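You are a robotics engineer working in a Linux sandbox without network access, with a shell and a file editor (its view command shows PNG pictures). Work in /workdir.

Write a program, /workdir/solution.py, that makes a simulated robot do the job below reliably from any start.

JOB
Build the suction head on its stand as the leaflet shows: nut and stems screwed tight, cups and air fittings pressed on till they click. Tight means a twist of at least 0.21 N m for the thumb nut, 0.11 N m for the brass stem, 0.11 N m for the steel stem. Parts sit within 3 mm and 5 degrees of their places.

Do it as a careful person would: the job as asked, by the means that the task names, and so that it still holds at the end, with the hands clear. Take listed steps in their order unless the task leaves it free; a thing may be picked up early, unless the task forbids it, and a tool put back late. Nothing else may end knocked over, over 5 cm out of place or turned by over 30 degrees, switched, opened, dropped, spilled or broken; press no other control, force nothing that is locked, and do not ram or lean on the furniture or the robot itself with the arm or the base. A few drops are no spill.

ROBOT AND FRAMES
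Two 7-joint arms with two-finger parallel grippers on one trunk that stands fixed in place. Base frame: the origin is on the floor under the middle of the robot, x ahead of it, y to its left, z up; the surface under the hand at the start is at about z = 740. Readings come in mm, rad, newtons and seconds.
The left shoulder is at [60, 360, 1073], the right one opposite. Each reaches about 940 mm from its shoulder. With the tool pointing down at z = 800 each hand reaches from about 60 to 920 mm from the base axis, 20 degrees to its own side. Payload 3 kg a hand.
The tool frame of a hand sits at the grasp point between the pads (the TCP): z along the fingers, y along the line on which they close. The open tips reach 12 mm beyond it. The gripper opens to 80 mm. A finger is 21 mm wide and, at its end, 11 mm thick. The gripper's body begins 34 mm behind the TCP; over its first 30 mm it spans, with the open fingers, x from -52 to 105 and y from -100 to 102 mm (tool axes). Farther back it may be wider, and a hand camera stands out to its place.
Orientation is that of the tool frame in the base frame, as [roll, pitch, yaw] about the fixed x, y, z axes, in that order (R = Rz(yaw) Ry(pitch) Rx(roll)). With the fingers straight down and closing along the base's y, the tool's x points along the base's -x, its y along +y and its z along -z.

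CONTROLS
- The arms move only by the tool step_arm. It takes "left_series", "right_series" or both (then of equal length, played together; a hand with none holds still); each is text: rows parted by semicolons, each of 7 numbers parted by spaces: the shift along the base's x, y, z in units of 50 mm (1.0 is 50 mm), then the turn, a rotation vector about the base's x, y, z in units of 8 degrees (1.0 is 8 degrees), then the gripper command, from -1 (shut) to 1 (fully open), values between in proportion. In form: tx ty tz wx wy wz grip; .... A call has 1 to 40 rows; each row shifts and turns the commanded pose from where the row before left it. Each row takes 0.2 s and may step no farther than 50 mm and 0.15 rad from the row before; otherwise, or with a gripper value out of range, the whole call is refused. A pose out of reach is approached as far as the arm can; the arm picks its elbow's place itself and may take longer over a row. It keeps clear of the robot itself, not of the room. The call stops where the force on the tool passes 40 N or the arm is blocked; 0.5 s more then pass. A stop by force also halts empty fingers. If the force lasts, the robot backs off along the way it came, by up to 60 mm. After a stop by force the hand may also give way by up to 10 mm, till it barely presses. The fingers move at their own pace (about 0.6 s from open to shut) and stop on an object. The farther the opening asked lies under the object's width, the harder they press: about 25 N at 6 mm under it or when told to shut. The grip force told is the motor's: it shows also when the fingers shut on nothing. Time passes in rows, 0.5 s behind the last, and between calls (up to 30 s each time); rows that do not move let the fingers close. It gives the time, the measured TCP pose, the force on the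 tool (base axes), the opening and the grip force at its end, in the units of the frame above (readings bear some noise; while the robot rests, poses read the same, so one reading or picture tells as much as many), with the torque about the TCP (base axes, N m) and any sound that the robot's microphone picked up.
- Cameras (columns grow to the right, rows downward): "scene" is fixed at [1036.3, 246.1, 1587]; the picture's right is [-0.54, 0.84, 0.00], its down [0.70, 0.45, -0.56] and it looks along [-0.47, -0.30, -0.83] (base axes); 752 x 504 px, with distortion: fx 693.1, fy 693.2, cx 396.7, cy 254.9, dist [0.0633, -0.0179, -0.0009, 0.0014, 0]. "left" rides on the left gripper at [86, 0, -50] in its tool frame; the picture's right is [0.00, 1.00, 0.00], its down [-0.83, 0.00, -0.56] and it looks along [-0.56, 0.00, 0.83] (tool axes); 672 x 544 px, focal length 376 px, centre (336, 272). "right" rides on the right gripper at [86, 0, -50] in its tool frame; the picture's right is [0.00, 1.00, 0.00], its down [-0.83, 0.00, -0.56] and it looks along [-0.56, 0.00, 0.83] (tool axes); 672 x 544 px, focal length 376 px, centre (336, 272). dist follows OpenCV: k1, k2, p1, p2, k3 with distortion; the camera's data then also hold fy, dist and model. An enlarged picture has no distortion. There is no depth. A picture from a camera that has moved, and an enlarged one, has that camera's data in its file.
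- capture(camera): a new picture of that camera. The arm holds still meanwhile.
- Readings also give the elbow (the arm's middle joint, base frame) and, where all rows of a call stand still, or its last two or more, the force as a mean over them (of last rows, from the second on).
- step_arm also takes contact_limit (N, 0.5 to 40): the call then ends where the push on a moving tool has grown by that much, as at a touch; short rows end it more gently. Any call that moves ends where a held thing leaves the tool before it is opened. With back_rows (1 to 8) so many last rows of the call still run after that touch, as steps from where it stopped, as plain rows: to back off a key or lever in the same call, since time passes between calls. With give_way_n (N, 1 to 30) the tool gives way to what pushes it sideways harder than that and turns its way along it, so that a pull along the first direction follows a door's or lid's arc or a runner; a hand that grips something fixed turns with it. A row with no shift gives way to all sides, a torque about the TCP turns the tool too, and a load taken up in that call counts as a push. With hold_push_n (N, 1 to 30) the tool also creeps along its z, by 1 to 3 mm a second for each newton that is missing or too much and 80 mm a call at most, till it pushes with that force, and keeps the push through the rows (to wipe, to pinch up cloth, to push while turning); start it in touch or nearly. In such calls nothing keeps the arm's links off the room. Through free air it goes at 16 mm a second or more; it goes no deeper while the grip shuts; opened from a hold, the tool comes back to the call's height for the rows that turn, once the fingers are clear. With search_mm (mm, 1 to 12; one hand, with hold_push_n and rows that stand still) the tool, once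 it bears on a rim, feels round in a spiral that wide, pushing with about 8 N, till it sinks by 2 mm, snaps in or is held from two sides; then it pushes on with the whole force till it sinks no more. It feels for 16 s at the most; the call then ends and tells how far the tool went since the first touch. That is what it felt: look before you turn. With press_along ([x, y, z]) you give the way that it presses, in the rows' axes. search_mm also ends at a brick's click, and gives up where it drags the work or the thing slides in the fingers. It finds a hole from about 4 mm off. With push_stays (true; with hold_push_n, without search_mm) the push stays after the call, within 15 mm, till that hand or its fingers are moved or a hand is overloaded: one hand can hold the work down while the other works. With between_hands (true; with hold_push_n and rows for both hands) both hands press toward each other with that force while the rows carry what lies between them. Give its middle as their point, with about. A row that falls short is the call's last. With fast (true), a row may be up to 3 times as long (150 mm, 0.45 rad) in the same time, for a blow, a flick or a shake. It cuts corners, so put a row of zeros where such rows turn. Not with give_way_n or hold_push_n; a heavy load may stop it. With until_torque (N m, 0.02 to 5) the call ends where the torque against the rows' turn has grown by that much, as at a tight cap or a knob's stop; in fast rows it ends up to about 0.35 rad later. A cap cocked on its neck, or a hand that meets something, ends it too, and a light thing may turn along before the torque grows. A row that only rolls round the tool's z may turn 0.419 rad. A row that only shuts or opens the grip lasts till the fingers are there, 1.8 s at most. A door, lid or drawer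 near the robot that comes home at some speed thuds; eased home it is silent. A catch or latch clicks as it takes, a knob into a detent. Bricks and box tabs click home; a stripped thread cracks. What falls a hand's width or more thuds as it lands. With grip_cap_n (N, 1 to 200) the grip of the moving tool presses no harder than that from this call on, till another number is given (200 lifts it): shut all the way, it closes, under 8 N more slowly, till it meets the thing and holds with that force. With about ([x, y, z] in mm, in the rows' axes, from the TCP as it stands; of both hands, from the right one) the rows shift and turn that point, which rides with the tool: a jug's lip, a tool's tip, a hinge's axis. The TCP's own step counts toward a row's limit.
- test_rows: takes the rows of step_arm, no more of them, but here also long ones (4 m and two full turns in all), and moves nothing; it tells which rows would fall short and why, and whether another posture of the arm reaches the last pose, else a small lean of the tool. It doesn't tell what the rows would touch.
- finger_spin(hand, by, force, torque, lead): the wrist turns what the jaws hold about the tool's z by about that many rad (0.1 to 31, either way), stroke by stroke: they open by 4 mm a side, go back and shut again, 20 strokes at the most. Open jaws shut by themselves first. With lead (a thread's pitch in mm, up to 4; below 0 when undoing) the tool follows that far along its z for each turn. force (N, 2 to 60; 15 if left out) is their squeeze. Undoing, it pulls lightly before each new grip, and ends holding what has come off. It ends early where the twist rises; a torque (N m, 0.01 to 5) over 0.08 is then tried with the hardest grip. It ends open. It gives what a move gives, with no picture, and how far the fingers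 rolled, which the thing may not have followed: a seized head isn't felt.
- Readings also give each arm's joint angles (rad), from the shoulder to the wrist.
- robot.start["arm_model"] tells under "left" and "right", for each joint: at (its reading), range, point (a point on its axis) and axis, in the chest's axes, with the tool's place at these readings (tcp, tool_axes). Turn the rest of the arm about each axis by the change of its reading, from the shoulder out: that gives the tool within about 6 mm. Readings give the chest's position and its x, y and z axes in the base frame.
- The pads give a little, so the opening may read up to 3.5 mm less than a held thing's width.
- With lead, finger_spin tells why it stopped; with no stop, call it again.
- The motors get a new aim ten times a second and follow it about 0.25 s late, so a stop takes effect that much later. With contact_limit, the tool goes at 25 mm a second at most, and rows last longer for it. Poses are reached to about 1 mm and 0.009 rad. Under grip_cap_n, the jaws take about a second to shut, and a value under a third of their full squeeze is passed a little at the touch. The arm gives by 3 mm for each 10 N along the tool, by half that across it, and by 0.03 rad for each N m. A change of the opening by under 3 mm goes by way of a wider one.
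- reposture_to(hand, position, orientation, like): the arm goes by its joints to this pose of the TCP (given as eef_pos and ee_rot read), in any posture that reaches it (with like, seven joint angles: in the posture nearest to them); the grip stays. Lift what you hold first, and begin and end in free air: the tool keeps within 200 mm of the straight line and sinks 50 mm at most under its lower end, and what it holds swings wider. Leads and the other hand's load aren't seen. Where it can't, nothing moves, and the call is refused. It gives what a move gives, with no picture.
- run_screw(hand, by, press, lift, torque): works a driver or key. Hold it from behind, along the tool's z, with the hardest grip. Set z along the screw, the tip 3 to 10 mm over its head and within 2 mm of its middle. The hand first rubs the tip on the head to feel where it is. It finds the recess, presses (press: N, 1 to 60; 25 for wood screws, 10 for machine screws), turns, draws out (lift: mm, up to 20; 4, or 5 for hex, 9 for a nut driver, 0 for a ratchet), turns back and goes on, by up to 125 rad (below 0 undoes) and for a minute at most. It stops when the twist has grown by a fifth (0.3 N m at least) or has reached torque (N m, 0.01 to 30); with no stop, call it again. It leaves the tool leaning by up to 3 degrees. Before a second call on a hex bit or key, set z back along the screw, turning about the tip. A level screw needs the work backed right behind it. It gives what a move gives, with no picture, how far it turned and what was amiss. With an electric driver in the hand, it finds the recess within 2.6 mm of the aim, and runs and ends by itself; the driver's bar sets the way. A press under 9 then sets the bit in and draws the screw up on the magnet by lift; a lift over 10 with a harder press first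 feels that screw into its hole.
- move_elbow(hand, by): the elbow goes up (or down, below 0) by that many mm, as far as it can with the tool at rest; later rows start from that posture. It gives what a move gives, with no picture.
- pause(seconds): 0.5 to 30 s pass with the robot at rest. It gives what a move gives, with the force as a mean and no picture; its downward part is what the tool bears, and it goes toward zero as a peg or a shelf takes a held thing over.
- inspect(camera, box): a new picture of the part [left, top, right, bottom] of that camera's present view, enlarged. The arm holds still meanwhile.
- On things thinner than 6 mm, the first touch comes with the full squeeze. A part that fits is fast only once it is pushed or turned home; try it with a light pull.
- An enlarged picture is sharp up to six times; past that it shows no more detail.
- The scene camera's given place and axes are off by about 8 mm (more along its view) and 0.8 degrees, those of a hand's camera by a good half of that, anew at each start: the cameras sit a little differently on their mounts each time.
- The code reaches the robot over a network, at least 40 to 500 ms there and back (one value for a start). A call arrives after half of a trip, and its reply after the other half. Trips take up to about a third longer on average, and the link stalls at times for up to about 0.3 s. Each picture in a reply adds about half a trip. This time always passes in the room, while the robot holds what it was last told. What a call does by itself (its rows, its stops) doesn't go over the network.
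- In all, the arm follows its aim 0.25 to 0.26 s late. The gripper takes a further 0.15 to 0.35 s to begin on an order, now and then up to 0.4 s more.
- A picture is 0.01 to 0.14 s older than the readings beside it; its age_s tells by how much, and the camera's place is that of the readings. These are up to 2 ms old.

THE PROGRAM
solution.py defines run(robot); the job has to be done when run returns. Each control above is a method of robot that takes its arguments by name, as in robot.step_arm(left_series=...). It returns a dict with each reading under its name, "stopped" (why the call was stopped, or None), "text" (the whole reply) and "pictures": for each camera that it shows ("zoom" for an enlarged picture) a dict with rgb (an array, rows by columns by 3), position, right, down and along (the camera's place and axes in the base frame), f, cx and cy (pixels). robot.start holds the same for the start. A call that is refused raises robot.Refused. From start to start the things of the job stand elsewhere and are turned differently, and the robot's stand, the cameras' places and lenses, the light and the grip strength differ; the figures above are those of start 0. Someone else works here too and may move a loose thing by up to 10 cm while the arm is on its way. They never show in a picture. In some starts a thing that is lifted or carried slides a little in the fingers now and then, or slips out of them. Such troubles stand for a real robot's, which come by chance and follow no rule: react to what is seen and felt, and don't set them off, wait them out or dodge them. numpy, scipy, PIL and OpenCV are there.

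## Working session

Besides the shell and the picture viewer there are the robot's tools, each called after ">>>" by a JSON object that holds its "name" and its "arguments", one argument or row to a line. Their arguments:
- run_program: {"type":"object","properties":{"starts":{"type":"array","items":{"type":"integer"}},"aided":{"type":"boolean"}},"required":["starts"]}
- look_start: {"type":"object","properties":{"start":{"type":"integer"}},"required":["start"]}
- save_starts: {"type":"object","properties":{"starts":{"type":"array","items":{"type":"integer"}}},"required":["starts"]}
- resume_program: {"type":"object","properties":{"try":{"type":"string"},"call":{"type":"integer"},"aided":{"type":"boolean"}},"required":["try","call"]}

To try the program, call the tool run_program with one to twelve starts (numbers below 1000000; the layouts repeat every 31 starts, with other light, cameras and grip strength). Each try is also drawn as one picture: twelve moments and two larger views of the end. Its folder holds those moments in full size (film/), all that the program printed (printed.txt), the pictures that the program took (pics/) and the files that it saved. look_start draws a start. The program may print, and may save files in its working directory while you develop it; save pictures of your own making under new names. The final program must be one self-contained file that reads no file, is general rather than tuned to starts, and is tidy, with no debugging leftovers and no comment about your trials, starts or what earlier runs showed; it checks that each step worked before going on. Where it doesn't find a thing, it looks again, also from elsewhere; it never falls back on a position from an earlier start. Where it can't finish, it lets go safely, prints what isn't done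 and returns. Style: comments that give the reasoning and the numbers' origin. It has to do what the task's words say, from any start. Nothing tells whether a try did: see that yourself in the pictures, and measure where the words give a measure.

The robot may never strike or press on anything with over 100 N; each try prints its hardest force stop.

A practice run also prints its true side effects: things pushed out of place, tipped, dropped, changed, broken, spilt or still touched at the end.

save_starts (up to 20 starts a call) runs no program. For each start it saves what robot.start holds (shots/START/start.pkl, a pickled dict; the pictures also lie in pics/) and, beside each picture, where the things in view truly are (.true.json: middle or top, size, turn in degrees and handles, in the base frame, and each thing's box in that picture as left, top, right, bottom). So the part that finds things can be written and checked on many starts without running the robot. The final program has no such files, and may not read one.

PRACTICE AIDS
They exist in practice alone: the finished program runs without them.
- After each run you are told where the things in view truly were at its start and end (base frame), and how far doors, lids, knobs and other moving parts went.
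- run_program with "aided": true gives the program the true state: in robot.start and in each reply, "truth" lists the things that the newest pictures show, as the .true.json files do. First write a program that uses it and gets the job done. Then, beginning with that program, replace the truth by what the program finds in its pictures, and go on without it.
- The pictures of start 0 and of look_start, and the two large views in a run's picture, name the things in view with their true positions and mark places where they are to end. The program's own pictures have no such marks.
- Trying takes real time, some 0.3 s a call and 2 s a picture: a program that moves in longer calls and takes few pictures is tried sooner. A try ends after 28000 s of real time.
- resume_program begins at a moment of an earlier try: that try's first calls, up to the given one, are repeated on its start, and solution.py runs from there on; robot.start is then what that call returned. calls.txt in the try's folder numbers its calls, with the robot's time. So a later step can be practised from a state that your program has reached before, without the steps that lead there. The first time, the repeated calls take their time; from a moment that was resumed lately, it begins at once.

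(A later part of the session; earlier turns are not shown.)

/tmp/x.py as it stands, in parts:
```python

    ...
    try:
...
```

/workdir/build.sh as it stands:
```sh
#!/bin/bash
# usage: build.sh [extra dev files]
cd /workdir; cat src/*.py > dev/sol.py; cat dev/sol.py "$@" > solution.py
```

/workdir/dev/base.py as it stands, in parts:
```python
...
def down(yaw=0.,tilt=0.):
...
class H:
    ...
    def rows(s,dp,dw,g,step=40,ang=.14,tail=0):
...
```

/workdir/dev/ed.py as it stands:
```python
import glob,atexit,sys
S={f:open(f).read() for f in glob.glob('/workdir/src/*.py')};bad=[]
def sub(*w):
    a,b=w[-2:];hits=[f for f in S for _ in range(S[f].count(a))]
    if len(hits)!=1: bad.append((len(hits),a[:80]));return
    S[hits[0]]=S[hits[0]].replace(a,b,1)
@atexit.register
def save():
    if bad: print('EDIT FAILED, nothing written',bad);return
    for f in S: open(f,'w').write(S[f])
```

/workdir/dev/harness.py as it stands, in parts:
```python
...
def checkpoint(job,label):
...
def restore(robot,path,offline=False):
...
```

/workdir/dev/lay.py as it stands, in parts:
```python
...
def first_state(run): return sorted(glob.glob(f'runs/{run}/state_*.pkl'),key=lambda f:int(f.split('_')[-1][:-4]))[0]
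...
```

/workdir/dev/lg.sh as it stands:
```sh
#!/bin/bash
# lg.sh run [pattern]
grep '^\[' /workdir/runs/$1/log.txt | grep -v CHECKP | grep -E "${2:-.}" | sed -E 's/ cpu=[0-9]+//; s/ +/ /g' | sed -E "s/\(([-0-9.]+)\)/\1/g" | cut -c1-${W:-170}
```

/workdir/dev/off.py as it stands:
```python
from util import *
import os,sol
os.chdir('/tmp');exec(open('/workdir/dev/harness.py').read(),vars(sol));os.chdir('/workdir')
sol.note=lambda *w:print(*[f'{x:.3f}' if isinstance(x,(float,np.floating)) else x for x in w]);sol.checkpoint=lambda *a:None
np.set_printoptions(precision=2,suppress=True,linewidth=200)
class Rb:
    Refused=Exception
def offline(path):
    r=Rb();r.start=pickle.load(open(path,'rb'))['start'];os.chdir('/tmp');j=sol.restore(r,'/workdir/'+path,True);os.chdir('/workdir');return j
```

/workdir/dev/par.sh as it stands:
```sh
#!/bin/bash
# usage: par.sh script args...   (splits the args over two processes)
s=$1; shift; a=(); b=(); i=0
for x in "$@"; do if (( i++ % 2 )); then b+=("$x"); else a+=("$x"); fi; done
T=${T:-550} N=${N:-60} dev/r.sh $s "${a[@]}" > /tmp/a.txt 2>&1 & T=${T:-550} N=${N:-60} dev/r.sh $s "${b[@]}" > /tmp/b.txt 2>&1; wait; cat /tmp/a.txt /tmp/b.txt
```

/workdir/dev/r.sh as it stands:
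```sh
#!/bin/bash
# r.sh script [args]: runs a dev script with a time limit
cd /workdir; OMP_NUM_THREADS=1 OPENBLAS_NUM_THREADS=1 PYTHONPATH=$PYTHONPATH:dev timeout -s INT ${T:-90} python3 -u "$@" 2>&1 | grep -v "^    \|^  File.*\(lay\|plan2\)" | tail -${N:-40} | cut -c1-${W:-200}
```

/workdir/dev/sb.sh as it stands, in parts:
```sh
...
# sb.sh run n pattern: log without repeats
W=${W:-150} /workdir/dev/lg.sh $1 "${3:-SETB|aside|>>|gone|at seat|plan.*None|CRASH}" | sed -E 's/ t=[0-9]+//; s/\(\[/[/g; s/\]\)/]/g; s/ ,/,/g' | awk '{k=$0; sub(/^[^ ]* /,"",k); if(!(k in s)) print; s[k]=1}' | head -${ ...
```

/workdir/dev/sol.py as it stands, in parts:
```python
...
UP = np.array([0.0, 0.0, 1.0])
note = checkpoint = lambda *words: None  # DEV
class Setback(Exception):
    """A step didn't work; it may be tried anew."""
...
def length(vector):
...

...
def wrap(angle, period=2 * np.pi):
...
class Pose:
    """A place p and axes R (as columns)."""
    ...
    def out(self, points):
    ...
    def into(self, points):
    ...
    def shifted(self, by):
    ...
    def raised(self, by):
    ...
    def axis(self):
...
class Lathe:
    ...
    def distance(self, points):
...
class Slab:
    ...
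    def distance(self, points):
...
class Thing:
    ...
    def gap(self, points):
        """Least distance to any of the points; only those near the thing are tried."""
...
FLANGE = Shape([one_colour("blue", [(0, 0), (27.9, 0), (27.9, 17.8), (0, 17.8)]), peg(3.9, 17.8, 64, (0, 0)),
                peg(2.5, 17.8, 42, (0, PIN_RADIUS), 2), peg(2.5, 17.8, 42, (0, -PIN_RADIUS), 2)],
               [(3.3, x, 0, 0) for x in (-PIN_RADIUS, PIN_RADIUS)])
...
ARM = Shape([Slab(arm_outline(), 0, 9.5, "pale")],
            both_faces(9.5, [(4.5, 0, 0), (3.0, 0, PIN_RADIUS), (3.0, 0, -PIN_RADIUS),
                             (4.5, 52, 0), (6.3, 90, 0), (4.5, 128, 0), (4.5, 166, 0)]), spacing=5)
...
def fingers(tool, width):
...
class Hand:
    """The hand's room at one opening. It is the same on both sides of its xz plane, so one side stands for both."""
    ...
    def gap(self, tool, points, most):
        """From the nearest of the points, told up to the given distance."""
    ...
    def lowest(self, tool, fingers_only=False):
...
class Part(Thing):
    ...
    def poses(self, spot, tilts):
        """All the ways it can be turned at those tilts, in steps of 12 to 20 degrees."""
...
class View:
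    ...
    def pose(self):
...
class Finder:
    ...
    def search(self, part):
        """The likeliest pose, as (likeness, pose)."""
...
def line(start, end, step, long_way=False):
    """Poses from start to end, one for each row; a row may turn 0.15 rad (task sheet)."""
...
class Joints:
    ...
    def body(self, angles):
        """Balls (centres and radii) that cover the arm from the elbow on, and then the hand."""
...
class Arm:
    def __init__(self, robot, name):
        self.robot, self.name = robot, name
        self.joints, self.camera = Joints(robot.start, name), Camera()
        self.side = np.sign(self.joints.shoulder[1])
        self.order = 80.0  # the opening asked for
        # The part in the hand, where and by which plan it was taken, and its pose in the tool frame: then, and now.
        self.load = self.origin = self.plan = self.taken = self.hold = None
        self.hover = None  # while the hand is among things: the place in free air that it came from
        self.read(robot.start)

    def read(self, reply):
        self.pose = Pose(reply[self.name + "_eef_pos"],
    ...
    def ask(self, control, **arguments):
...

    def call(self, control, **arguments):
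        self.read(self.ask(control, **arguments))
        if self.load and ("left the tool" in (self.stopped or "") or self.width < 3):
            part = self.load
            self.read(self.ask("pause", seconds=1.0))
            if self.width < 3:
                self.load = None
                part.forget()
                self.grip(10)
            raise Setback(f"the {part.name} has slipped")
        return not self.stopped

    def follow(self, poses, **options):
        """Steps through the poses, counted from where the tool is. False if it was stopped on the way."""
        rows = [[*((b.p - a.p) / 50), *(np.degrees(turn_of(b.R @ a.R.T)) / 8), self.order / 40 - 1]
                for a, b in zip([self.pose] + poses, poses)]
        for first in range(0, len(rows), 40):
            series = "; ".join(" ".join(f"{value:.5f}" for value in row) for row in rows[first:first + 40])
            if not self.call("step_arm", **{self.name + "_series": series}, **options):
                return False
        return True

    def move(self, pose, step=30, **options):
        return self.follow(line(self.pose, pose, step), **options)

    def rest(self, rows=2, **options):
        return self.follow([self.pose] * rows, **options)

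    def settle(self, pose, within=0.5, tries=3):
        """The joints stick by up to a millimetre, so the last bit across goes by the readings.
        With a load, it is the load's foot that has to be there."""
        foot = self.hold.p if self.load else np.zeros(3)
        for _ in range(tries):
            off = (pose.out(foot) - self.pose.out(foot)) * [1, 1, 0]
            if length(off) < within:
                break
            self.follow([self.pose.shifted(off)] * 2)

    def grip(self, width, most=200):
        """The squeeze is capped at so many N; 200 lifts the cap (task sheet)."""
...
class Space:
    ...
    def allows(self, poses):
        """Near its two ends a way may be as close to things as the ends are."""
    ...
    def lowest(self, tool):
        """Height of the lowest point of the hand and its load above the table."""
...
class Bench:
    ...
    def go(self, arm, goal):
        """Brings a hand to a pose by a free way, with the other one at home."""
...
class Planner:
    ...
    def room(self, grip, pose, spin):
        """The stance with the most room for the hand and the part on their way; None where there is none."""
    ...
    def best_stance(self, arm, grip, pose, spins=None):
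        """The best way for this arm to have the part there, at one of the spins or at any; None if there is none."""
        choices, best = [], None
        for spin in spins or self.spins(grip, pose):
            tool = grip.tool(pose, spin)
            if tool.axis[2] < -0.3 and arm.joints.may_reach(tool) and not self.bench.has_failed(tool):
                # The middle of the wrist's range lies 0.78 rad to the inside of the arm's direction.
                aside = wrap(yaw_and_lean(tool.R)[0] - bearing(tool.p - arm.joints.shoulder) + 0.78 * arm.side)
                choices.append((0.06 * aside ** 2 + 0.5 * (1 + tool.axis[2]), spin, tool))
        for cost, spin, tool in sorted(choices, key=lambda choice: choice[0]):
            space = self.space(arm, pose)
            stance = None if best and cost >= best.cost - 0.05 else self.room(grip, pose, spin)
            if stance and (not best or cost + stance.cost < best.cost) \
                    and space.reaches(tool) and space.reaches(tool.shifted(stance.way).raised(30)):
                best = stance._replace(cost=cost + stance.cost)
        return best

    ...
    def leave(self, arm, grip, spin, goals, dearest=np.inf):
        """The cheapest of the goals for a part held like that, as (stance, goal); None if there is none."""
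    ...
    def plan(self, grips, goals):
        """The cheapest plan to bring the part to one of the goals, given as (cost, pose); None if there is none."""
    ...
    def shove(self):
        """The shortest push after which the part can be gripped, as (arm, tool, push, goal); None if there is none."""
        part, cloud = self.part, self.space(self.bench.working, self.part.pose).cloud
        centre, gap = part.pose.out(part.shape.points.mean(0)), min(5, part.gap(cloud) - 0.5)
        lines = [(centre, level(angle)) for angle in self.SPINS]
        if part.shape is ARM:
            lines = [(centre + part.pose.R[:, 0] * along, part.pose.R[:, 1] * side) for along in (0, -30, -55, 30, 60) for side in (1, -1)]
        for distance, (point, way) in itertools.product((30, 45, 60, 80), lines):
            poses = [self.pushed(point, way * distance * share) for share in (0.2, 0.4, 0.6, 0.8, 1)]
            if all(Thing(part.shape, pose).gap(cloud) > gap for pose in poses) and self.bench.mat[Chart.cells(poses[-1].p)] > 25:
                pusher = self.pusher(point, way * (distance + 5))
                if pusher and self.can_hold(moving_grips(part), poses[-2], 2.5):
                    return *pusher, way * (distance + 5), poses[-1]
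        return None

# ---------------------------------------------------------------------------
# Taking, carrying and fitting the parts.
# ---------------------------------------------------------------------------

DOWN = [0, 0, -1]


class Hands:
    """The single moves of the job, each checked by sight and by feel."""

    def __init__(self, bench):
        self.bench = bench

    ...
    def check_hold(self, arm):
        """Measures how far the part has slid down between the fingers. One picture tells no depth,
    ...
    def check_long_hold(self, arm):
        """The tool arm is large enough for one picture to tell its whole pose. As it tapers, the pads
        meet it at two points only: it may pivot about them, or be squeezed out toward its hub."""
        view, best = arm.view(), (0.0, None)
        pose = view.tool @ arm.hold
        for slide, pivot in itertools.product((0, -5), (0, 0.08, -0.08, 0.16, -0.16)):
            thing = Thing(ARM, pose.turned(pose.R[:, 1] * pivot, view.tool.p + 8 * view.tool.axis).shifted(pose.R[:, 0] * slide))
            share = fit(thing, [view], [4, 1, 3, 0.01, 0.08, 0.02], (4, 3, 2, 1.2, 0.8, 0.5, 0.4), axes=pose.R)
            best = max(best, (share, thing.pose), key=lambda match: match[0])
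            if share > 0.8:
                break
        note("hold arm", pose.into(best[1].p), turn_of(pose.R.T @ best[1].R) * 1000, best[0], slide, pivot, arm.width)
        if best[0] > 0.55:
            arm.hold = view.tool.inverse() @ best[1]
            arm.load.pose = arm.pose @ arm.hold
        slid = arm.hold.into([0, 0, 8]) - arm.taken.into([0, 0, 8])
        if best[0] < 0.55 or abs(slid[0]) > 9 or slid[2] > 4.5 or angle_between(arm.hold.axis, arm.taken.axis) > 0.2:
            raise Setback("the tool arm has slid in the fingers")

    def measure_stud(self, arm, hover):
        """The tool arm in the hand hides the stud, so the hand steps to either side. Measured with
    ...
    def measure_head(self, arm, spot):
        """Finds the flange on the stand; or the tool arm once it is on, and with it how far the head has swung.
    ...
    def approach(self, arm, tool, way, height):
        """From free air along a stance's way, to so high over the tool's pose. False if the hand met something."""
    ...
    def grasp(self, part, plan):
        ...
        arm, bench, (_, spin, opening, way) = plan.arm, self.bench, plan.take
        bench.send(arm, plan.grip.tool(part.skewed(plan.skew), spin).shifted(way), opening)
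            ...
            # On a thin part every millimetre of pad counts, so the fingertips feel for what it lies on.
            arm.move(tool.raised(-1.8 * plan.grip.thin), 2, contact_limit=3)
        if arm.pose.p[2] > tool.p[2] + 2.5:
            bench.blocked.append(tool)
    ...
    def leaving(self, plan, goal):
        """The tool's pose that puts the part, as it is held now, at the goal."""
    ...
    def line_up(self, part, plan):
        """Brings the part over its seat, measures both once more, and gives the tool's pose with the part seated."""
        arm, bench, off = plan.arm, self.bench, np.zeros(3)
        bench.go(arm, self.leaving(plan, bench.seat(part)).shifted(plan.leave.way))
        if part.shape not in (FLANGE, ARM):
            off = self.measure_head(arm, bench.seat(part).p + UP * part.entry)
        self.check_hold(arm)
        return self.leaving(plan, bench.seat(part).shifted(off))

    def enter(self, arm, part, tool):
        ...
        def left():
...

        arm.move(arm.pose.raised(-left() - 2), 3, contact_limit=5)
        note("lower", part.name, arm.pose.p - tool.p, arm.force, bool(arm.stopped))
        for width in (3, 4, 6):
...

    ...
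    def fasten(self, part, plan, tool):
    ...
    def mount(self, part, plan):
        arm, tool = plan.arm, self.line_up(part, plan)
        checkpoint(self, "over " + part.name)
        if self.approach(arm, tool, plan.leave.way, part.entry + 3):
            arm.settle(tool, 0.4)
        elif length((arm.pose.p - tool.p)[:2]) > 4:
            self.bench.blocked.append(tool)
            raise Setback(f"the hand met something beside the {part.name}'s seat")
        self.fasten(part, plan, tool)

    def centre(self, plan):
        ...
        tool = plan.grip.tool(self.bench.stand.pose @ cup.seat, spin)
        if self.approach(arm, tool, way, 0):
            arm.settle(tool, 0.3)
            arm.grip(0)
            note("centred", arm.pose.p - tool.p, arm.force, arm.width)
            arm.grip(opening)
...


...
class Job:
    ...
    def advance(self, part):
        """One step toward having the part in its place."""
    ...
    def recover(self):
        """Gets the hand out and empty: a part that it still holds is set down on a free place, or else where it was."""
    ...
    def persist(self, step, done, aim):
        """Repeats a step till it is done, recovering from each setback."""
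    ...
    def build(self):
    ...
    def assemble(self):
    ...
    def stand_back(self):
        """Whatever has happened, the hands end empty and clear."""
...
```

```bash
cd /workdir; cat > dev/e.py <<'E'
from ed import sub
sub('''        self.hover = None  # while the hand is among things: the place in free air that it came from
        self.read(robot.start)
''','''        self.hover = None  # while the hand is among things: the place in free air that it came from
        self.scatter = np.zeros(3)  # how far the tool has come to rest from where it was told to
        self.read(robot.start)
''')
sub('''    def call(self, control, **arguments):
        self.read(self.ask(control, **arguments))
''','''    def call(self, control, **arguments):
        self.read(self.ask(control, **arguments))
        self.scatter = np.zeros(3)
''')
sub('''                for a, b in zip([self.pose] + poses, poses)]
        for first in range(0, len(rows), 40):
            series = "; ".join(" ".join(f"{value:.5f}" for value in row) for row in rows[first:first + 40])
            if not self.call("step_arm", **{self.name + "_series": series}, **options):
                return False
        return True
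''','''                for a, b in zip([self.pose] + poses, poses)]
        aim = poses[-1].p - self.scatter
        for first in range(0, len(rows), 40):
            series = "; ".join(" ".join(f"{value:.5f}" for value in row) for row in rows[first:first + 40])
            if not self.call("step_arm", **{self.name + "_series": series}, **options):
                return False
        # Each move ends up to 1 mm off (task sheet), anew each time, while the next one's rows count from the aim.
        # That is known only from earlier readings, so this one corrects it by a third.
        if length(self.pose.p - aim) < 2 and "hold_push_n" not in options:
            self.scatter = (self.pose.p - aim) * 2 / 3
        return True
''')
sub('''    def settle(self, pose, within=0.5, tries=3):
        """The joints stick by up to a millimetre, so the last bit across goes by the readings.
        With a load, it is the load's foot that has to be there."""
        foot = self.hold.p if self.load else np.zeros(3)
        for _ in range(tries):
            off = (pose.out(foot) - self.pose.out(foot)) * [1, 1, 0]
            if length(off) < within:
                break
            self.follow([self.pose.shifted(off)] * 2)
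''','''    def lower(self, pose, height, step, **options):
        """The last bit, as true as can be: across and then straight down, to so high over a pose.
        The tool isn't turned any more; with a load, it is the load's foot that is brought there."""
        foot = self.hold.p if self.load else np.zeros(3)
        off = pose.out(foot) - self.pose.out(foot) + self.scatter
        over = self.pose.shifted(off * [1, 1, 0])
        return self.follow([over] + line(over, self.pose.shifted(off).raised(height), step), **options)
''')
sub('''            arm.move(tool.raised(-1.8 * plan.grip.thin), 2, contact_limit=3)
''','''            arm.lower(tool, -1.8 * plan.grip.thin, 2, contact_limit=3)
''')
sub('''        if part.shape not in (FLANGE, ARM):
            off = self.measure_head(arm, bench.seat(part).p + UP * part.entry)
        self.check_hold(arm)
        return self.leaving(plan, bench.seat(part).shifted(off))
''','''        if part.shape is ARM:
            off = self.measure_stud(arm, arm.pose)
            bench.go(arm, self.leaving(plan, bench.seat(part)).shifted(plan.leave.way))
        elif part.shape is not FLANGE:
            off = self.measure_head(arm, bench.seat(part).p + UP * part.entry)
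        self.check_hold(arm)
        return bench.seat(part).shifted(off)

    def find_stud(self, part, plan, seat):
        """The least push on its hub makes the tool arm pivot in the fingers, so the stud can't be felt for.
        The hub is dipped onto it by 4.5 mm, and a picture tells whether it has stayed behind."""
        arm = plan.arm
        for _ in range(3):
            hub = arm.hold.p
            arm.lower(self.leaving(plan, seat), part.entry - 4.5, 2, contact_limit=5)
            note("dip", seat.into(part.pose.p), arm.scatter, bool(arm.stopped))
            self.check_hold(arm)
            if length(arm.hold.p - hub) < 1.2:
                return
            arm.move(self.leaving(plan, seat).raised(part.entry + 4), 4, contact_limit=6)
        raise Setback("the tool arm misses the stud")
''')
sub('''and gives the tool's pose with the part seated."""''','''and gives the seat as this camera sees it."""''')
sub('''        arm.move(arm.pose.raised(-left() - 2), 3, contact_limit=5)
''','''        arm.lower(tool, -2, 3, contact_limit=5)
''')
sub('''        arm, tool = plan.arm, self.line_up(part, plan)
        checkpoint(self, "over " + part.name)
        if self.approach(arm, tool, plan.leave.way, part.entry + 3):
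            arm.settle(tool, 0.4)
        elif length((arm.pose.p - tool.p)[:2]) > 4:
            self.bench.blocked.append(tool)
            raise Setback(f"the hand met something beside the {part.name}'s seat")
        self.fasten(part, plan, tool)
''','''        checkpoint(self, "holding " + part.name)
        arm, seat = plan.arm, self.line_up(part, plan)
        tool = self.leaving(plan, seat)
        if not self.approach(arm, tool, plan.leave.way, part.entry + 4) and length((arm.pose.p - tool.p)[:2]) > 4:
            self.bench.blocked.append(tool)
            raise Setback(f"the hand met something beside the {part.name}'s seat")
        if part.shape is ARM:
            self.find_stud(part, plan, seat)
        self.fasten(part, plan, self.leaving(plan, seat))
''')
sub('''        if self.approach(arm, tool, way, 0):
            arm.settle(tool, 0.3)
            arm.grip(0)
''','''        if self.approach(arm, tool, way, 4) and arm.lower(tool, 0, 2, contact_limit=6):
            arm.grip(0)
''')
sub('''or slid[2] > 4.5 or''','''or slid[2] > 5.5 or''')
sub('''                choices.append((0.06 * aside ** 2 + 0.5 * (1 + tool.axis[2]), spin, tool))
''','''                # The camera is best on the side of the tool arm's hub.
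                blind = self.part.shape is ARM and abs(wrap(spin)) > 1
                choices.append((0.06 * aside ** 2 + 0.5 * (1 + tool.axis[2]) + 0.3 * blind, spin, tool))
''')
E
(cd dev; python3 e.py); dev/tx.sh 025_start35 50 75 | grep -n -i "stopped" | cut -c1-330 | head; W=140 dev/lg.sh 025_start35 "flange|search|wiggle|SETB" | head -14; grep -c "40 N\|passes" runs/025_start35/texts.txt; grep "stopped" runs/025_start35/texts.txt | sed -E 's/in row [0-9]+//' | cut -c1-110| sort | uniq -c
```

```text
11:#60 step_arm {rows x5, 'contact_limit': 5} time_s: 100.6 | eef_pos: [635.5, 51.5, 806.9] | ee_rot: [3.141, -0.009, 1.047] | contact_force: [0.3, -0.6, 0.2] | gripper_width: 7.7 | finger_force: 28.6 | stopped in row 5 (left hand): the force on the tool changed by as much as was asked
26:#75 step_arm {rows x5, 'contact_limit': 3} time_s: 132.1 | eef_pos: [568.4, -140.5, 757.1] | ee_rot: [3.135, -0.606, 0.525] | contact_force: [-0.6, 0.5, -0.1] | gripper_width: 50.8 | finger_force: 28.2 | stopped in row 5 (left hand): the force on the tool changed by as much as was asked
[28 t=33] search tool arm 0.617 [ 743.2 -142. 738.91] 0.000
[28 t=33] search tool flange 0.618 [775.33 46.76 739.21] 0.000
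[28 t=33] search spacer 0.538 [882.3 60. 739.05] 0.000
[28 t=33] search thumb nut 0.662 [693.42 115.84 739.25] 0.000
[28 t=33] search brass stem 0.553 [519.51 44.49 748.96] 0.000
[28 t=33] search orange cup 0.671 [296.89 -59.66 740.02] 0.000
[28 t=33] search black cup 0.590 [680.22 -85.36 739.47] 0.000
[28 t=33] search inner air fitting 0.467 [602.83 -55.95 740. ] 0.000
[28 t=33] search outer air fitting 0.466 [554.89 -73.23 740.1 ] 0.000
[28 t=33] search steel stem 0.517 [ 627.14 -186.09 738.93] 0.000
[28 t=33] search washer 0.560 [601.83 140.23 739.31] 0.000
[28 t=33] plan tool flange ('left', 0.09, ([ 0., 0., -1.]), 0, ([ 0., 0., 38.]), (21.8, ([ 0., 0., 50.])), (21.8, ([ 0., 0., 50.])))
[30 t=52] sight tool flange [ 0.32 0.3 -0. ] -0.001 0.811 0.574
[35 t=60] hold tool flange 0.000 [ 0. -0. 0.86] -0.005 0.748 0.528 7.100
122
      1 stopped  (left hand): it sank and bears again, or is held from two sides; the commanded pose is now the measur
     14 stopped  (left hand): the force on the tool changed by as much as was asked; the commanded pose now lies on th
      1 stopped  (left hand): the force on the tool passed its limit at 40 N (the readings are from after the stop); t
      3 stopped  (left hand): the torque grew by the amount asked; the commanded pose is now the measured one
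      1 stopped  (right hand): it sank and bears again, or is held from two sides; the commanded pose is now the measu
      1 stopped  (right hand): the force on the tool changed by as much as was asked; the commanded pose now lies on t
      3 stopped: the twist at the wrist rose to the torque asked for
```

```bash
cd /workdir; W=140 dev/lg.sh 025_start35 | sed -n '/^\[35 /,/^\[66 /p' | sed -E 's/ t=[0-9]+//'; dev/tx.sh 025_start35 1 400 | grep -B3 -A2 "passed its limit" | cut -c1-300
```

```text
[35] hold tool flange 0.000 [ 0. -0. 0.86] -0.005 0.748 0.528 7.100
[35] hold tool flange -1.500 [0. 0. 0.92] -0.005 0.746 0.521 7.100
[37] hold tool flange 0.000 [ 0. -0. -0.15] 0.000 0.783 0.535 7.100
[39] lower tool flange [ 0.36 -1.65 11.71] [-0.1 0. 0.9] True
[39] SETBACK the tool flange doesn't go in
[43] put down tool flange [-1.85 1.73 3.91] [ 0.2 0.4 -0.7] True
[46] sight tool flange [ 0.66 -0.79 -0. ] 0.092 0.844 0.570
[46] plan tool flange ('left', 0.1, ([ 0., 0., -1.]), 0, ([ 0., 0., 38.]), (21.8, ([ 0., 0., 50.])), (21.8, ([ 0., 0., 50.])))
[48] sight tool flange [ 0.05 -0.12 -0. ] 0.002 0.854 0.574
[51] width 7.700 7.800 [ 0.23 2.38 -1.01] 200
[53] hold tool flange 0.000 [ 0. -0. -0.36] -0.005 0.808 0.548 7.700
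[55] hold tool flange 0.000 [ 0. -0. -0.08] 0.000 0.804 0.543 7.700
[60] lower tool flange [-0.52 -0.24 -0.25] [ 0.3 -0.6 0.2] True
[64] head [-0.26 -0. -0. ] 0.000 -0.012 0.902
[65] sight tool flange [-0.25 0.02 -0. ] 0.006 0.838 0.488
[65] plan spacer None
[65] aside spacer 12 ('left', 3.52, ([-0.56, 0. , -0.83]), ([ 0. , 0. , 17.13]), ([ 568. , -140. , 739.71]), 0.0, 0.0, (65.8, ([ 0., 0
[67] sight spacer [ 0.31 -0.04 -0. ] 0.000 0.978 0.488
[70] width 50.800 51.800 [-0. -1.15 -0.08] 200
[72] hold spacer 0.000 [ 0. -0. -0.7] 0.004 0.958 0.488 50.800
[75] put down spacer [-0.1 -0.79 -0.35] [-0.6 0.5 -0.1] True
[78] sight spacer [-0.14 0.06 -0. ] -0.027 0.944 0.498
[78] plan spacer ('left', 0.15, ([ 0., 0., -1.]), 0, ([ 0. , 0. , 14.5]), (65.8, ([ 0., 0., 61.])), (65.8, ([ 0., 0., 61.])))
[80] sight spacer [ 0.16 -0.18 -0. ] -0.002 0.769 0.578
[83] width 50.900 51.800 [-0.32 -1.49 -0.31] 200
[85] hold spacer 0.000 [-0. -0. -0.22] 0.012 0.749 0.600 50.900
[88] head [-0.3 0.15 -0. ] -0.012 -0.020 0.907
[89] hold spacer 0.000 [ 0. -0. -0.02] 0.005 0.791 0.598 50.900
[92] lower spacer [ 1.05 -1.07 -0.13] [-0.7 -0.3 -0.4] True
[96] head [ 0.59 -0.52 -0. ] -0.020 0.010 0.826
[97] sight spacer [ 0.76 -0.93 -0. ] 0.019 0.874 0.522
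[97] aside brass stem 8 ('left', 0.55, ([ 0., 0., -1.]), ([ 0. , 0. , 31.5]), ([360. , 52. , 739.71]), 0.0, 0.0, (35.6, ([ 0., 0., 50.
[99] sight brass stem [ 0.16 0.28 -0. ] -0.000 0.763 0.389
[102] width 20.900 21.600 [ 0.73 -0.57 -1.26] 200
[104] hold brass stem 0.000 [0. 0. 0.36] -0.000 0.636 0.412 20.900
[104] hold brass stem -1.500 [0. 0. 0.79] -0.000 0.579 0.457 20.900
[107] put down brass stem [-0.5 -0.05 -0.09] [-0.1 -1.2 -1.5] True
[110] sight brass stem [-0.04 -0.12 -0. ] 0.000 0.772 0.493
[110] plan tool arm ('right', 1.47, ([ 0., 0., -1.]), 67, ([ 0. , 0. , 13.3]), (59.181000000000004, ([ 0., 0., 50.])), (59.18100000000
[123] calibrated right 0.829 [635.08 49.81 739.81] 3.142 [-0.02 0.09 -0.02] [-0.5 -0.57 -0.01]
[126] sight tool arm [ 0.32 -0.08 -0. ] 0.001 0.851 0.533
[129] width 44.500 45.181 [ 0.03 0.51 -0.51] 200
[131] hold tool arm 0.000 [-0.16 -0.8 -0.77] 0.011 0.609 0.355 44.500
[133] hold tool arm 0.000 [-0. 0.05 -0.99] 0.001 0.293 0.216 44.000
[133] hold tool arm 4.500 [ 0. -0.2 -3.67] -0.003 0.330 0.275 44.000
[138] lower tool arm [ 1.34 0.08 22.24] [-0.1 0.5 -1.8] True
[139] wiggle [ 0.34 0.38 21.84] [-1.7 1.5 2.7] None
[140] search [-3.66 -0.32 0.74] [-1.62 0.07 4.52] stopped in row 5 (right hand): it sank and bears again, or is held from two sides; t
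[144] head [ 1.11 0.18 -0. ] 0.010 0.011 0.879
[146] sight tool arm [ 1.07 0.24 -0. ] 0.001 0.845 0.601
[146] plan washer ('left', 0.4, ([ 0., 0., -1.]), 0, ([ 0. , 0. , 13.3]), (45.8, ([ 0., 0., 50.])), (45.8, ([ 0., 0., 50.])))
[149] sight washer [-0.13 0.65 -0. ] -0.000 0.934 0.442
[152] width 34.200 31.800 [ 1.5 -1.08 -0.81] 200
[154] hold washer 0.000 [ 0. 0. -1.48] 0.000 0.534 0.419 28.600
[154] hold washer 3.000 [-0. -0. -2.73] 0.000 0.676 0.495 28.600
[157] head [ 0.37 0.01 -0. ] 0.011 0.012 0.762
[158] hold washer 0.000 [-0. -0. 0.04] -0.000 0.632 0.465 28.600
[163] lower washer [ 0.18 0.55 22.32] [0.1 0.4 0. ] True
[164] search [-2.32 1.35 0.82] [-1.07 0.48 5.45] stopped in row 5 (left hand): it sank and bears again, or is held from two sides; the
[168] head [-0.49 0.54 -0. ] 0.012 0.014 0.776
[169] sight washer [-1.47 0.86 -0. ] -0.000 0.943 0.531
[169] plan thumb nut ('left', 0.03, ([ 0., 0., -1.]), 0, ([ 0. , 0. , 19.5]), (43.2, ([ 0., 0., 50.])), (43.2, ([ 0., 0., 50.])))
[171] sight thumb nut [0.47 0.2 0. ] -0.000 0.809 0.610
[174] width 28.800 29.200 [-0.59 -0.14 1.55] 200
[176] hold thumb nut 0.000 [ 0. -0. 0.12] 0.000 0.841 0.570 28.800
[179] head [-0.12 0.41 -0. ] 0.014 0.009 0.795
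[180] hold thumb nut 0.000 [ 0. 0. -0.] -0.000 0.872 0.565 28.800
[185] lower thumb nut [-0.43 -0.14 7.35] [0.6 0.7 0.6] True
[186] spin [-0.63 -0.04 4.35] 45.100 fingers rolled: 18.675 strokes: 7
[187] spin [-0.53 -0.04 1.55] 45.000 fingers rolled: 15.708 strokes: 6
[188] spin [-0.23 -0.14 1.15] 45.000 fingers rolled: 4.573 strokes: 4 stopped: the twist at the wrist rose to the torque asked for
[190] twist -0.010 -0.050 28.400 -0.369 stopped in row 14 (left hand): the torque grew by the amount asked; the commanded pose is now 
[195] head [ 0.57 -0.31 0. ] 0.009 0.004 0.818
[196] sight thumb nut [0.22 0.4 0. ] 0.000 0.900 0.600
[196] plan brass stem ('left', 0.02, ([ 0., 0., -1.]), 0, ([ 0. , 0. , 31.5]), (35.6, ([ 0., 0., 50.])), (35.6, ([ 0., 0., 50.])))
[198] sight brass stem [ 0.41 -0.21 -0. ] -0.000 0.817 0.487
[201] width 20.500 21.600 [-0.56 -0.42 0.79] 200
[203] hold brass stem 0.000 [ 0. -0. -0.] 0.000 0.644 0.467 20.500
[206] head [-0.18 -0.1 0. ] 0.004 0.005 0.831
[207] hold brass stem 0.000 [ 0. 0. -0.06] 0.000 0.673 0.466 20.500
[212] lower brass stem [-0.47 -0.14 3.53] [ 0.8 0.9 -0.9] True
[213] spin [-0.67 -0.04 0.53] 32.900 fingers rolled: 18.85 strokes: 7
[214] spin [ 0.03 0.16 -0.77] 33.100 fingers rolled: 5.445 strokes: 4 stopped: the twist at the wrist rose to the torque asked for
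[216] twist -0.020 -0.100 20.700 -0.024 stopped in row 3 (left hand): the torque grew by the amount asked; the commanded pose is now t
[221] head [ 0.46 -0.75 0. ] 0.005 0.008 0.868
[222] sight brass stem [ 0.8 -1.01 -0. ] 0.000 0.734 0.489
[222] plan steel stem ('left', 0.0, ([ 0., 0., -1.]), 0, ([ 0. , 0. , 31.5]), (31.6, ([ 0., 0., 50.])), (31.6, ([ 0., 0., 50.])))
[223] elbow [ 0.18 0.37 0.39 2.13 -0.21 0.67 -2.66] False None
[225] sight steel stem [0.62 0.52 0. ] -0.000 0.814 0.468
[228] width 16.600 17.600 [-0.77 -0.03 1.37] 200
[230] hold steel stem 0.000 [0. 0. 0.01] 0.000 0.743 0.428 16.600
[230] hold steel stem -1.500 [0. 0. 0.62] 0.000 0.667 0.424 16.600
[233] head [-0.53 -0.01 -0. ] 0.008 0.007 0.833
[234] hold steel stem 0.000 [ 0. 0. -0.06] -0.000 0.706 0.442 16.600
[239] lower steel stem [-0.16 0.93 3.46] [0. 0.2 0.5] True
[240] spin [ 0.14 -0.57 0.26] 27.500 fingers rolled: 19.024 strokes: 7
[241] spin [ 0.14 0.03 -0.44] 27.500 fingers rolled: 5.445 strokes: 5 stopped: the twist at the wrist rose to the torque asked for
[243] twist 0.000 -0.110 16.400 -0.012 stopped in row 3 (left hand): the torque grew by the amount asked; the commanded pose is now th
[248] head [-0.22 -0.39 0. ] 0.007 0.005 0.895
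[249] sight steel stem [ 0.14 -0.77 0. ] -0.000 0.823 0.546
[249] plan black cup ('left', 0.0, ([ 0., 0., -1.]), 0, ([ 0., 0., 25.]), (47.8, ([ 0., 0., 50.])), (47.8, ([ 0., 0., 50.])))
[250] elbow [-0.17 0.28 0.8 2.36 -0.37 0.59 -2.81] False None
[252] sight black cup [ 0.55 0.62 -0. ] -0.000 0.952 0.634
[255] width 32.100 33.800 [0.62 0.93 0.93] 200
[257] hold black cup 0.000 [0. 0. 0.1] 0.000 0.714 0.633 32.100
[260] head [-0.79 0.05 -0. ] 0.005 0.003 0.872
[261] hold black cup 0.000 [ 0. 0. -0.] -0.000 0.697 0.639 32.100
[265] >> heard: snap
[265] lower black cup [ 0.21 -0.4 -0.95] [-1.1 1.6 -1.3] True
[267] plan orange cup ('left', 0.04, ([ 0., 0., -1.]), 0, ([ 0., 0., 25.]), (37.8, ([ 0., 0., 50.])), (37.8, ([ 0., 0., 50.])))
[269] sight orange cup [ 0.38 -0.31 -0. ] 0.000 1.000 0.669
[272] width 22.300 23.800 [ 0.03 -0.52 1.08] 200
[274] hold orange cup 0.000 [ 0. -0. 0.17] -0.000 0.827 0.609 22.300
[277] head [-0.28 -0.47 -0. ] 0.003 0.006 0.891
[278] hold orange cup 0.000 [ 0. 0. -0.02] 0.000 0.758 0.570 22.200
[281] lower orange cup [ 0.25 0.04 -0.84] [-1.6 0.1 -1.6] True
[283] plan inner air fitting ('left', 1.26, ([-0.3 , 0. , -0.96]), 0, ([ 3. , 0. , 25.6]), (27.6, ([ 0., 0., 50.])), (27.6, ([ 0., 0.,
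[285] sight inner air fitting [0.73 0.21 0. ] 0.000 0.893 0.463
[288] width 13.100 13.600 [-0.44 -0.06 0.2 ] 200
[290] hold inner air fitting 0.000 [0. 0. 0.04] -0.000 0.797 0.490 13.100
[293] head [ 0.13 -0.83 0. ] 0.006 0.005 0.915
[294] hold inner air fitting 0.000 [0. 0. 0.02] 0.000 0.768 0.499 13.100
[299] lower inner air fitting [-0.15 0.75 0.05] [ 1.6 -1.9 1.7] False
[301] plan outer air fitting ('left', 7.98, ([-0.81, 0. , -0.58]), 0, ([ 9.5, 0. , 25.3]), (27.6, ([ 0., 0., 50.])), (17.6, ([ 0.33, -
[303] sight outer air fitting [ 0.41 -0.3 0. ] 0.000 1.000 0.460
[306] width 12.800 13.600 [-0.24 -1.09 1.4 ] 200
[308] hold outer air fitting 0.000 [ 0. 0. -0.1] 0.000 0.333 0.251 12.800
[311] head [ 0.39 -0.59 0. ] 0.005 0.006 0.853
[312] hold outer air fitting 0.000 [-0. 0. -0.07] -0.000 0.379 0.290 12.800
[316] lower outer air fitting [-0.24 -0.01 0.09] [-0.4 -0.4 -2.1] True
[321] head [ 0.23 -0.17 0. ] 0.006 0.002 0.957
[327] at seat? black cup [ 0.23 -0.52 -1.65] 0.000 0.930 0.671
[327] at seat? orange cup [ 0.18 -0.41 -1.49] -0.000 0.941 0.688
[327] at seat? inner air fitting [ 0.16 -0.64 -0.89] 0.000 0.947 0.565
[327] at seat? outer air fitting [ 0.11 -0.37 -0.22] -0.000 0.925 0.547
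#149 inspect {'camera': 'left', 'box': [241, 226, 431, 380]} 
#150 step_arm {rows x6, 'contact_limit': 6} time_s: 275.1 | eef_pos: [604.8, 140.1, 758.7] | ee_rot: [3.14, -0.002, 1.833] | contact_force: [0.2, 0.1, -0.3] | gripper_width: 46.3 | finger_force: 0.0
#151 step_arm {rows x5, 'contact_limit': 3} time_s: 276.7 | eef_pos: [603.3, 140.7, 752.1] | ee_rot: [3.14, -0.002, 1.833] | contact_force: [-0.4, -0.9, -0.4] | gripper_width: 46.3 | finger_force: 0.1
#152 step_arm {rows 0 0 0 0 0 0 -1.00000, 'grip_cap_n': 200} time_s: 277.8 | eef_pos: [603.2, 139.8, 752.2] | ee_rot: [3.136, 0.005, 1.833] | contact_force: [0.4, -0.5, 2.1] | mean force: [-0.4, 0.7, 1.49] | gripper_width: 34.2 | finger_force: 0.1 | stops so far: 1, the hardest at 40 N | stopped in 
#153 step_arm {rows .x6, 'contact_limit': 15} time_s: 280.6 | eef_pos: [602.0, 141.0, 803.2] | ee_rot: [3.142, 0.0, 1.833] | contact_force: [0.2, 0.1, 0.1] | gripper_width: 28.6 | finger_force: 27.8 | stops so far: 1, the hardest at 40 N
#154 inspect {'camera': 'left', 'box': [161, 259, 483, 520]} 
```

```bash
cd /workdir; cat > dev/e.py <<'E'
from ed import sub
sub('''            arm.lower(tool, -1.8 * plan.grip.thin, 2, contact_limit=3)
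''','''            arm.lower(tool, -1.2 * plan.grip.thin, 2, contact_limit=3)
''')
sub('''            arm.grip(0, squeeze)
''','''            arm.grip(0, squeeze)
            if arm.stopped:
                # A fingertip has caught on what the part lies on, and that has halted the fingers.
                arm.move(arm.pose.raised(1))
                arm.grip(0, squeeze)
''')
sub('''("blue", 14, 50), 0.48, [(0, 26, 7.8), (0, 37, 7.8), (0, 46, 7.8)], (8, 0),
             period=np.pi, topples=(90,)),''','''("blue", 14, 50), 0.48,
             [(0, 26, 7.8), (0, 37, 7.8), (0, 46, 7.8), (0, 2.5, 55.8)], (8, 0), period=np.pi, topples=(90, 118)),''')
sub('''if part.pose.tilt < 2.1 or''','''if part.pose.tilt < 2.2 or''')
sub('''if part.pose.tilt > 2.1 or''','''if part.pose.tilt > 2.2 or''')
sub('''    def route(self, goal, step=36):
        """Up, across and down. The lowest way is taken, as a load may slip, but none under 85 mm:
        that clears any loose part, also one that isn't where it was seen."""
        start = self.arm.pose
        for height in (0, 85, 130, 175, 230, 300, 360):
''','''    def sagging(self, poses):
        """A load that slips should not fall far, so its way is let down wherever there is room."""
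        poses, heights = [self.arm.pose] + poses, []
        for pose in poses:
            least = max(end.p[2] - 0.7 * length((end.p - pose.p)[:2]) for end in (poses[0], poses[-1]))
            while pose.p[2] - 10 > least and self.lowest(pose) - 10 > self.LOW and self.gap(pose.raised(-10)) > self.TRAVEL_GAP + 5:
                pose = pose.raised(-10)
            heights.append(pose.p[2])
        # Rising by 30 mm, a row that goes 36 mm across stays under the 50 mm allowed.
        rows = np.arange(len(poses))
        heights = (np.array(heights) - 30 * np.abs(rows - rows[:, None])).max(1)
        sagging = [pose.raised(min(0.0, height - pose.p[2])) for pose, height in zip(poses, heights)][1:]
        return sagging if self.allows(sagging) else poses[1:]

    def route(self, goal, step=36):
        """Up, across and down, as low as may be."""
        start = self.arm.pose
        for height in (0, self.LOW, 130, 175, 230, 300, 360):
''')
sub('''                if not poses or self.allows(poses):
                    return poses
''','''                if not poses or self.allows(poses):
                    return self.sagging(poses) if poses and self.arm.load else poses
''')
sub('''    TRAVEL_GAP = 20.0''','''    LOW = 78.0  # this height clears any loose part (64 mm at most), also one that isn't where it was seen
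    TRAVEL_GAP = 20.0''')
E
(cd dev; python3 e.py); ./build.sh dev/harness.py; for r in 025_start37 025_start45; do dev/tx.sh $r 1 500 | python3 -c "
import sys,re
for l in sys.stdin:
    m=re.search(r'contact_force: \[([^\]]*)\]',l)
    if m:
        f=[float(x) for x in m.group(1).split(',')]
        if (f[0]**2+f[1]**2)**.5>3 or 'contact_limit\': 6' in l and 'stopped' in l: print(l[:210].replace('step_arm','').replace('contact_','').rstrip())
"; echo; done; grep -o "leaflet middle[^;]*" runs/025_start37/*.txt | head -3; cat dev/k4.py | head -30; W=120 dev/lg.sh 025_start41 | sed -n '/^\[3[5-9] /,/^\[50 /p' | head -12
```

```text
#69  {rows x16, 'hold_push_n': 4, 'press_along': [0, 0, -1], 'give_way_n': 4} time_s: 145.8 | eef_pos: [633.8, 50.3, 808.0] | ee_rot: [-3.138, 0.002, 2.094] | force: [3.5, 0.2, 0.4] | gripper_wi
#196  {rows x6, 'limit': 6} time_s: 705.8 | eef_pos: [582.8, -62.7, 785.4] | ee_rot: [3.14, 0.004, 1.569] | force: [-1.1, -0.2, -0.9] | gripper_width: 13.7 | finger_force: 32.7 | stopped
#354  {rows .x5, 'hold_push_n': 12, 'press_along': [0, 0, -1]} time_s: 1200.2 | eef_pos: [467.9, 54.1, 881.4] | ee_rot: [-3.138, -0.147, 1.81] | force: [-2.4, 3.3, 10.2] | mean force: [-2.0, 1.6

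#105  {rows .x5, 'hold_push_n': 8, 'search_mm': 3, 'press_along': [0, 0, -1]} time_s: 217.1 | eef_pos: [735.2, -51.3, 802.4] | ee_rot: [3.133, 0.003, 3.131] | force: [6.5, 10.9, 6.2] | mean forc

from plan2 import *
import cv2
def draw(b,fn,extra=(),box=(300,1000,-450,450),k=1.0):
    img=np.full((int((box[1]-box[0])*k),int((box[3]-box[2])*k),3),255,'u1')
    def px(P): return np.c_[(box[3]-P[:,1])*k,(box[1]-P[:,0])*k].astype(int)
    for t in b.things():
        for x,y in px(t.cloud): cv2.circle(img,(int(x),int(y)),1,(0,0,200) if hasattr(t,'name') and not t.done else (120,120,120),-1)
    for P in extra:
        for x,y in px(P): cv2.circle(img,(int(x),int(y)),1,(0,160,0),-1)
    cv2.imwrite(fn,img)
if __name__=='__main__':
  j=job_for('runs/010_start6');b=j.bench;p=b.parts[6];draw(b,'v/a.png',box=(400,800,-350,200),k=1.3)
[35 t=78] hold tool flange 0.000 [ 0. -0.01 0.46] -0.021 0.632 0.517 6.900
[35 t=78] hold tool flange -1.500 [ 0. -0.01 0.62] -0.021 0.657 0.515 6.900
[38 t=84] SETBACK the tool flange has slipped
[44 t=93] search tool flange 0.319 [765.1 2.23 767.83] 1.555
[59 t=136] search tool flange 0.312 [761.04 0.45 768.83] 1.568
[65 t=179] search tool flange 0.000 None None
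[71 t=193] search tool flange 0.000 None None
[77 t=211] search tool flange 0.000 None None
[80 t=217] elbow [ 0.62 0.6 0.53 1.63 -0.21 1.1 0.85] False None
[83 t=222] elbow [ 0.79 0.56 0.27 1.61 -0.3 1.09 -0.86] False None
[85 t=226] search tool flange 0.000 None None
[91 t=252] search tool flange 0.000 None None
```

```bash
cd /workdir; T=400 dev/par.sh dev/k5.py 0,118,0,1,2,3,4,5 0,90,0,1,2,3,4,5
```

```text
tool flan 118 s0 [780. -72.] [50, 184, 39] g>25 g>0  11s
tool flan 118 s1 [778.  66.] [31, 141, 73] g>25 g>0  8s
tool flan 118 s2 [772. 100.] [13, 223, 174] g>25 g>0  9s
tool flan 118 s3 [774. -46.] [115, 59, 100] g>25 g>0  9s
tool flan 118 s4 [ 718. -160.] [76, 130, 51] FAIL NOT 14s
tool flan 118 s5 [ 772. -164.] [106, 34, 28] g>90 g>0 g>0  10s
tool flan 90 s0 [780. -72.] [46, 185, 37] g>0 g>0  9s
tool flan 90 s1 [778.  66.] [33, 140, 69] g>0 g>0  9s
tool flan 90 s2 [772. 100.] [15, 222, 172] g>0 g>0  8s
tool flan 90 s3 [774. -46.] [116, 58, 99] g>0 g>0  7s
tool flan 90 s4 [ 718. -160.] [76, 127, 52] E>90 E>90 g>0 g>0  26s
tool flan 90 s5 [ 772. -164.] [105, 32, 28] g>0 g>0  6s
```

```bash
cd /workdir; cat > dev/n1.py <<'E'
# nearest approach to the leaflet at the ends of calls
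from off import *
import re,ast
from lay import first_state
for run in sys.argv[1:]:
    j=offline(first_state(run));b=j.bench;out=[]
    for blk in ('\n'+open(f'runs/{run}/texts.txt').read()).split('\n#')[1:]:
        L=blk.split('\n');n=int(L[0].split()[0]);d=dict(l.split(': ',1) for l in L[1:] if ': ' in l)
        for a in b.arms:
            if a.name+'_eef_pos' in d and a.name in L[0]:
                g=lambda k:np.array(ast.literal_eval(d[a.name+'_'+k]))
                pose=Pose(g('eef_pos'),Rotation.from_euler('xyz',g('ee_rot')).as_matrix());c,r,k=a.joints.body(g('joint angles'))
                gaps=b.leaflet.distance(c[:k])-r[:k];h=Hand(float(g('gripper_width'))).gap(pose,b.leaflet.cloud,50)
                out.append((min(gaps.min(),h),n,a.name,round(h),round(gaps.min()),gaps.argmin(),pose.p.round()))
    print(run,b.leaflet.pose.p,np.degrees(b.leaflet.pose.yaw))
    for o in sorted(out,key=lambda o:o[0])[:6]: print('  ',*o[1:])
E
dev/r.sh dev/n1.py 025_start37 025_start45; cat > dev/x9.py <<'E'

def run(robot):
    import traceback
    job=restore(robot,'/workdir/runs/RUN/state_CALL.pkl')
    try:
        try:
            arm=job.bench.working
            if arm.load:
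                try: job.hands.mount(arm.load,arm.plan)
                except Setback as e: note('SETBACK',e);job.recover()
            if UPTO<11:
                for part in job.bench.parts[:UPTO]: job.persist(lambda: job.advance(part), lambda: part.done, part.name)
            else: job.assemble()
        except Setback as e: print('Giving up',e)
        job.stand_back();print('undone',[p.name for p in job.bench.parts if not p.done])
    except Exception: note('CRASH',traceback.format_exc());print('CRASH',traceback.format_exc()[-300:])
E
cat > dev/res.sh <<'E'
#!/bin/bash
# res.sh RUN CALL [upto]
cd /workdir; sed "s/RUN/$1/; s/CALL/$2/; s/UPTO/${3:-11}/g" dev/x9.py > /tmp/x.py; ./build.sh dev/harness.py /tmp/x.py; ls runs/$1/state_$2.pkl
E
chmod +x dev/res.sh; grep CHECKP runs/025_start41/log.txt | head -4; grep CHECKP runs/025_start40/log.txt | sed -n 6,9p
```

```text
025_start37 [ 508.3  -233.14  741.52] -178.7429581417744
   233 left 2 113 15 [ 536. -156.  760.]
   232 left 3 115 15 [ 536. -156.  763.]
   234 left 3 113 15 [ 536. -156.  760.]
   235 left 3 113 15 [ 536. -156.  760.]
   179 left 4 89 6 [ 669. -190.  771.]
   178 left 4 89 6 [ 670. -190.  772.]
025_start45 [ 660.37 -365.31  739.55] -179.47872486324712
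   134 right 2 30 6 [ 633. -301.  764.]
   280 right 2 26 6 [ 633. -300.  765.]
   281 right 2 26 6 [ 633. -300.  765.]
   133 right 2 31 6 [ 633. -300.  764.]
   427 right 50 5 6 [ 650. -161.  766.]
   428 right 50 5 6 [ 650. -161.  766.]
[28 t=38 cpu=24] CHECKPOINT step mount the tool flange
[38 t=84 cpu=31] CHECKPOINT step mount the tool flange
[170 t=498 cpu=324] CHECKPOINT step mount the tool flange
[176 t=511 cpu=333] CHECKPOINT step mount the tool flange
[95 t=209 cpu=56] CHECKPOINT step mount the tool arm
[105 t=230 cpu=58] CHECKPOINT over tool arm
[123 t=300 cpu=59] CHECKPOINT step mount the tool arm
[133 t=317 cpu=60] CHECKPOINT over tool arm
```

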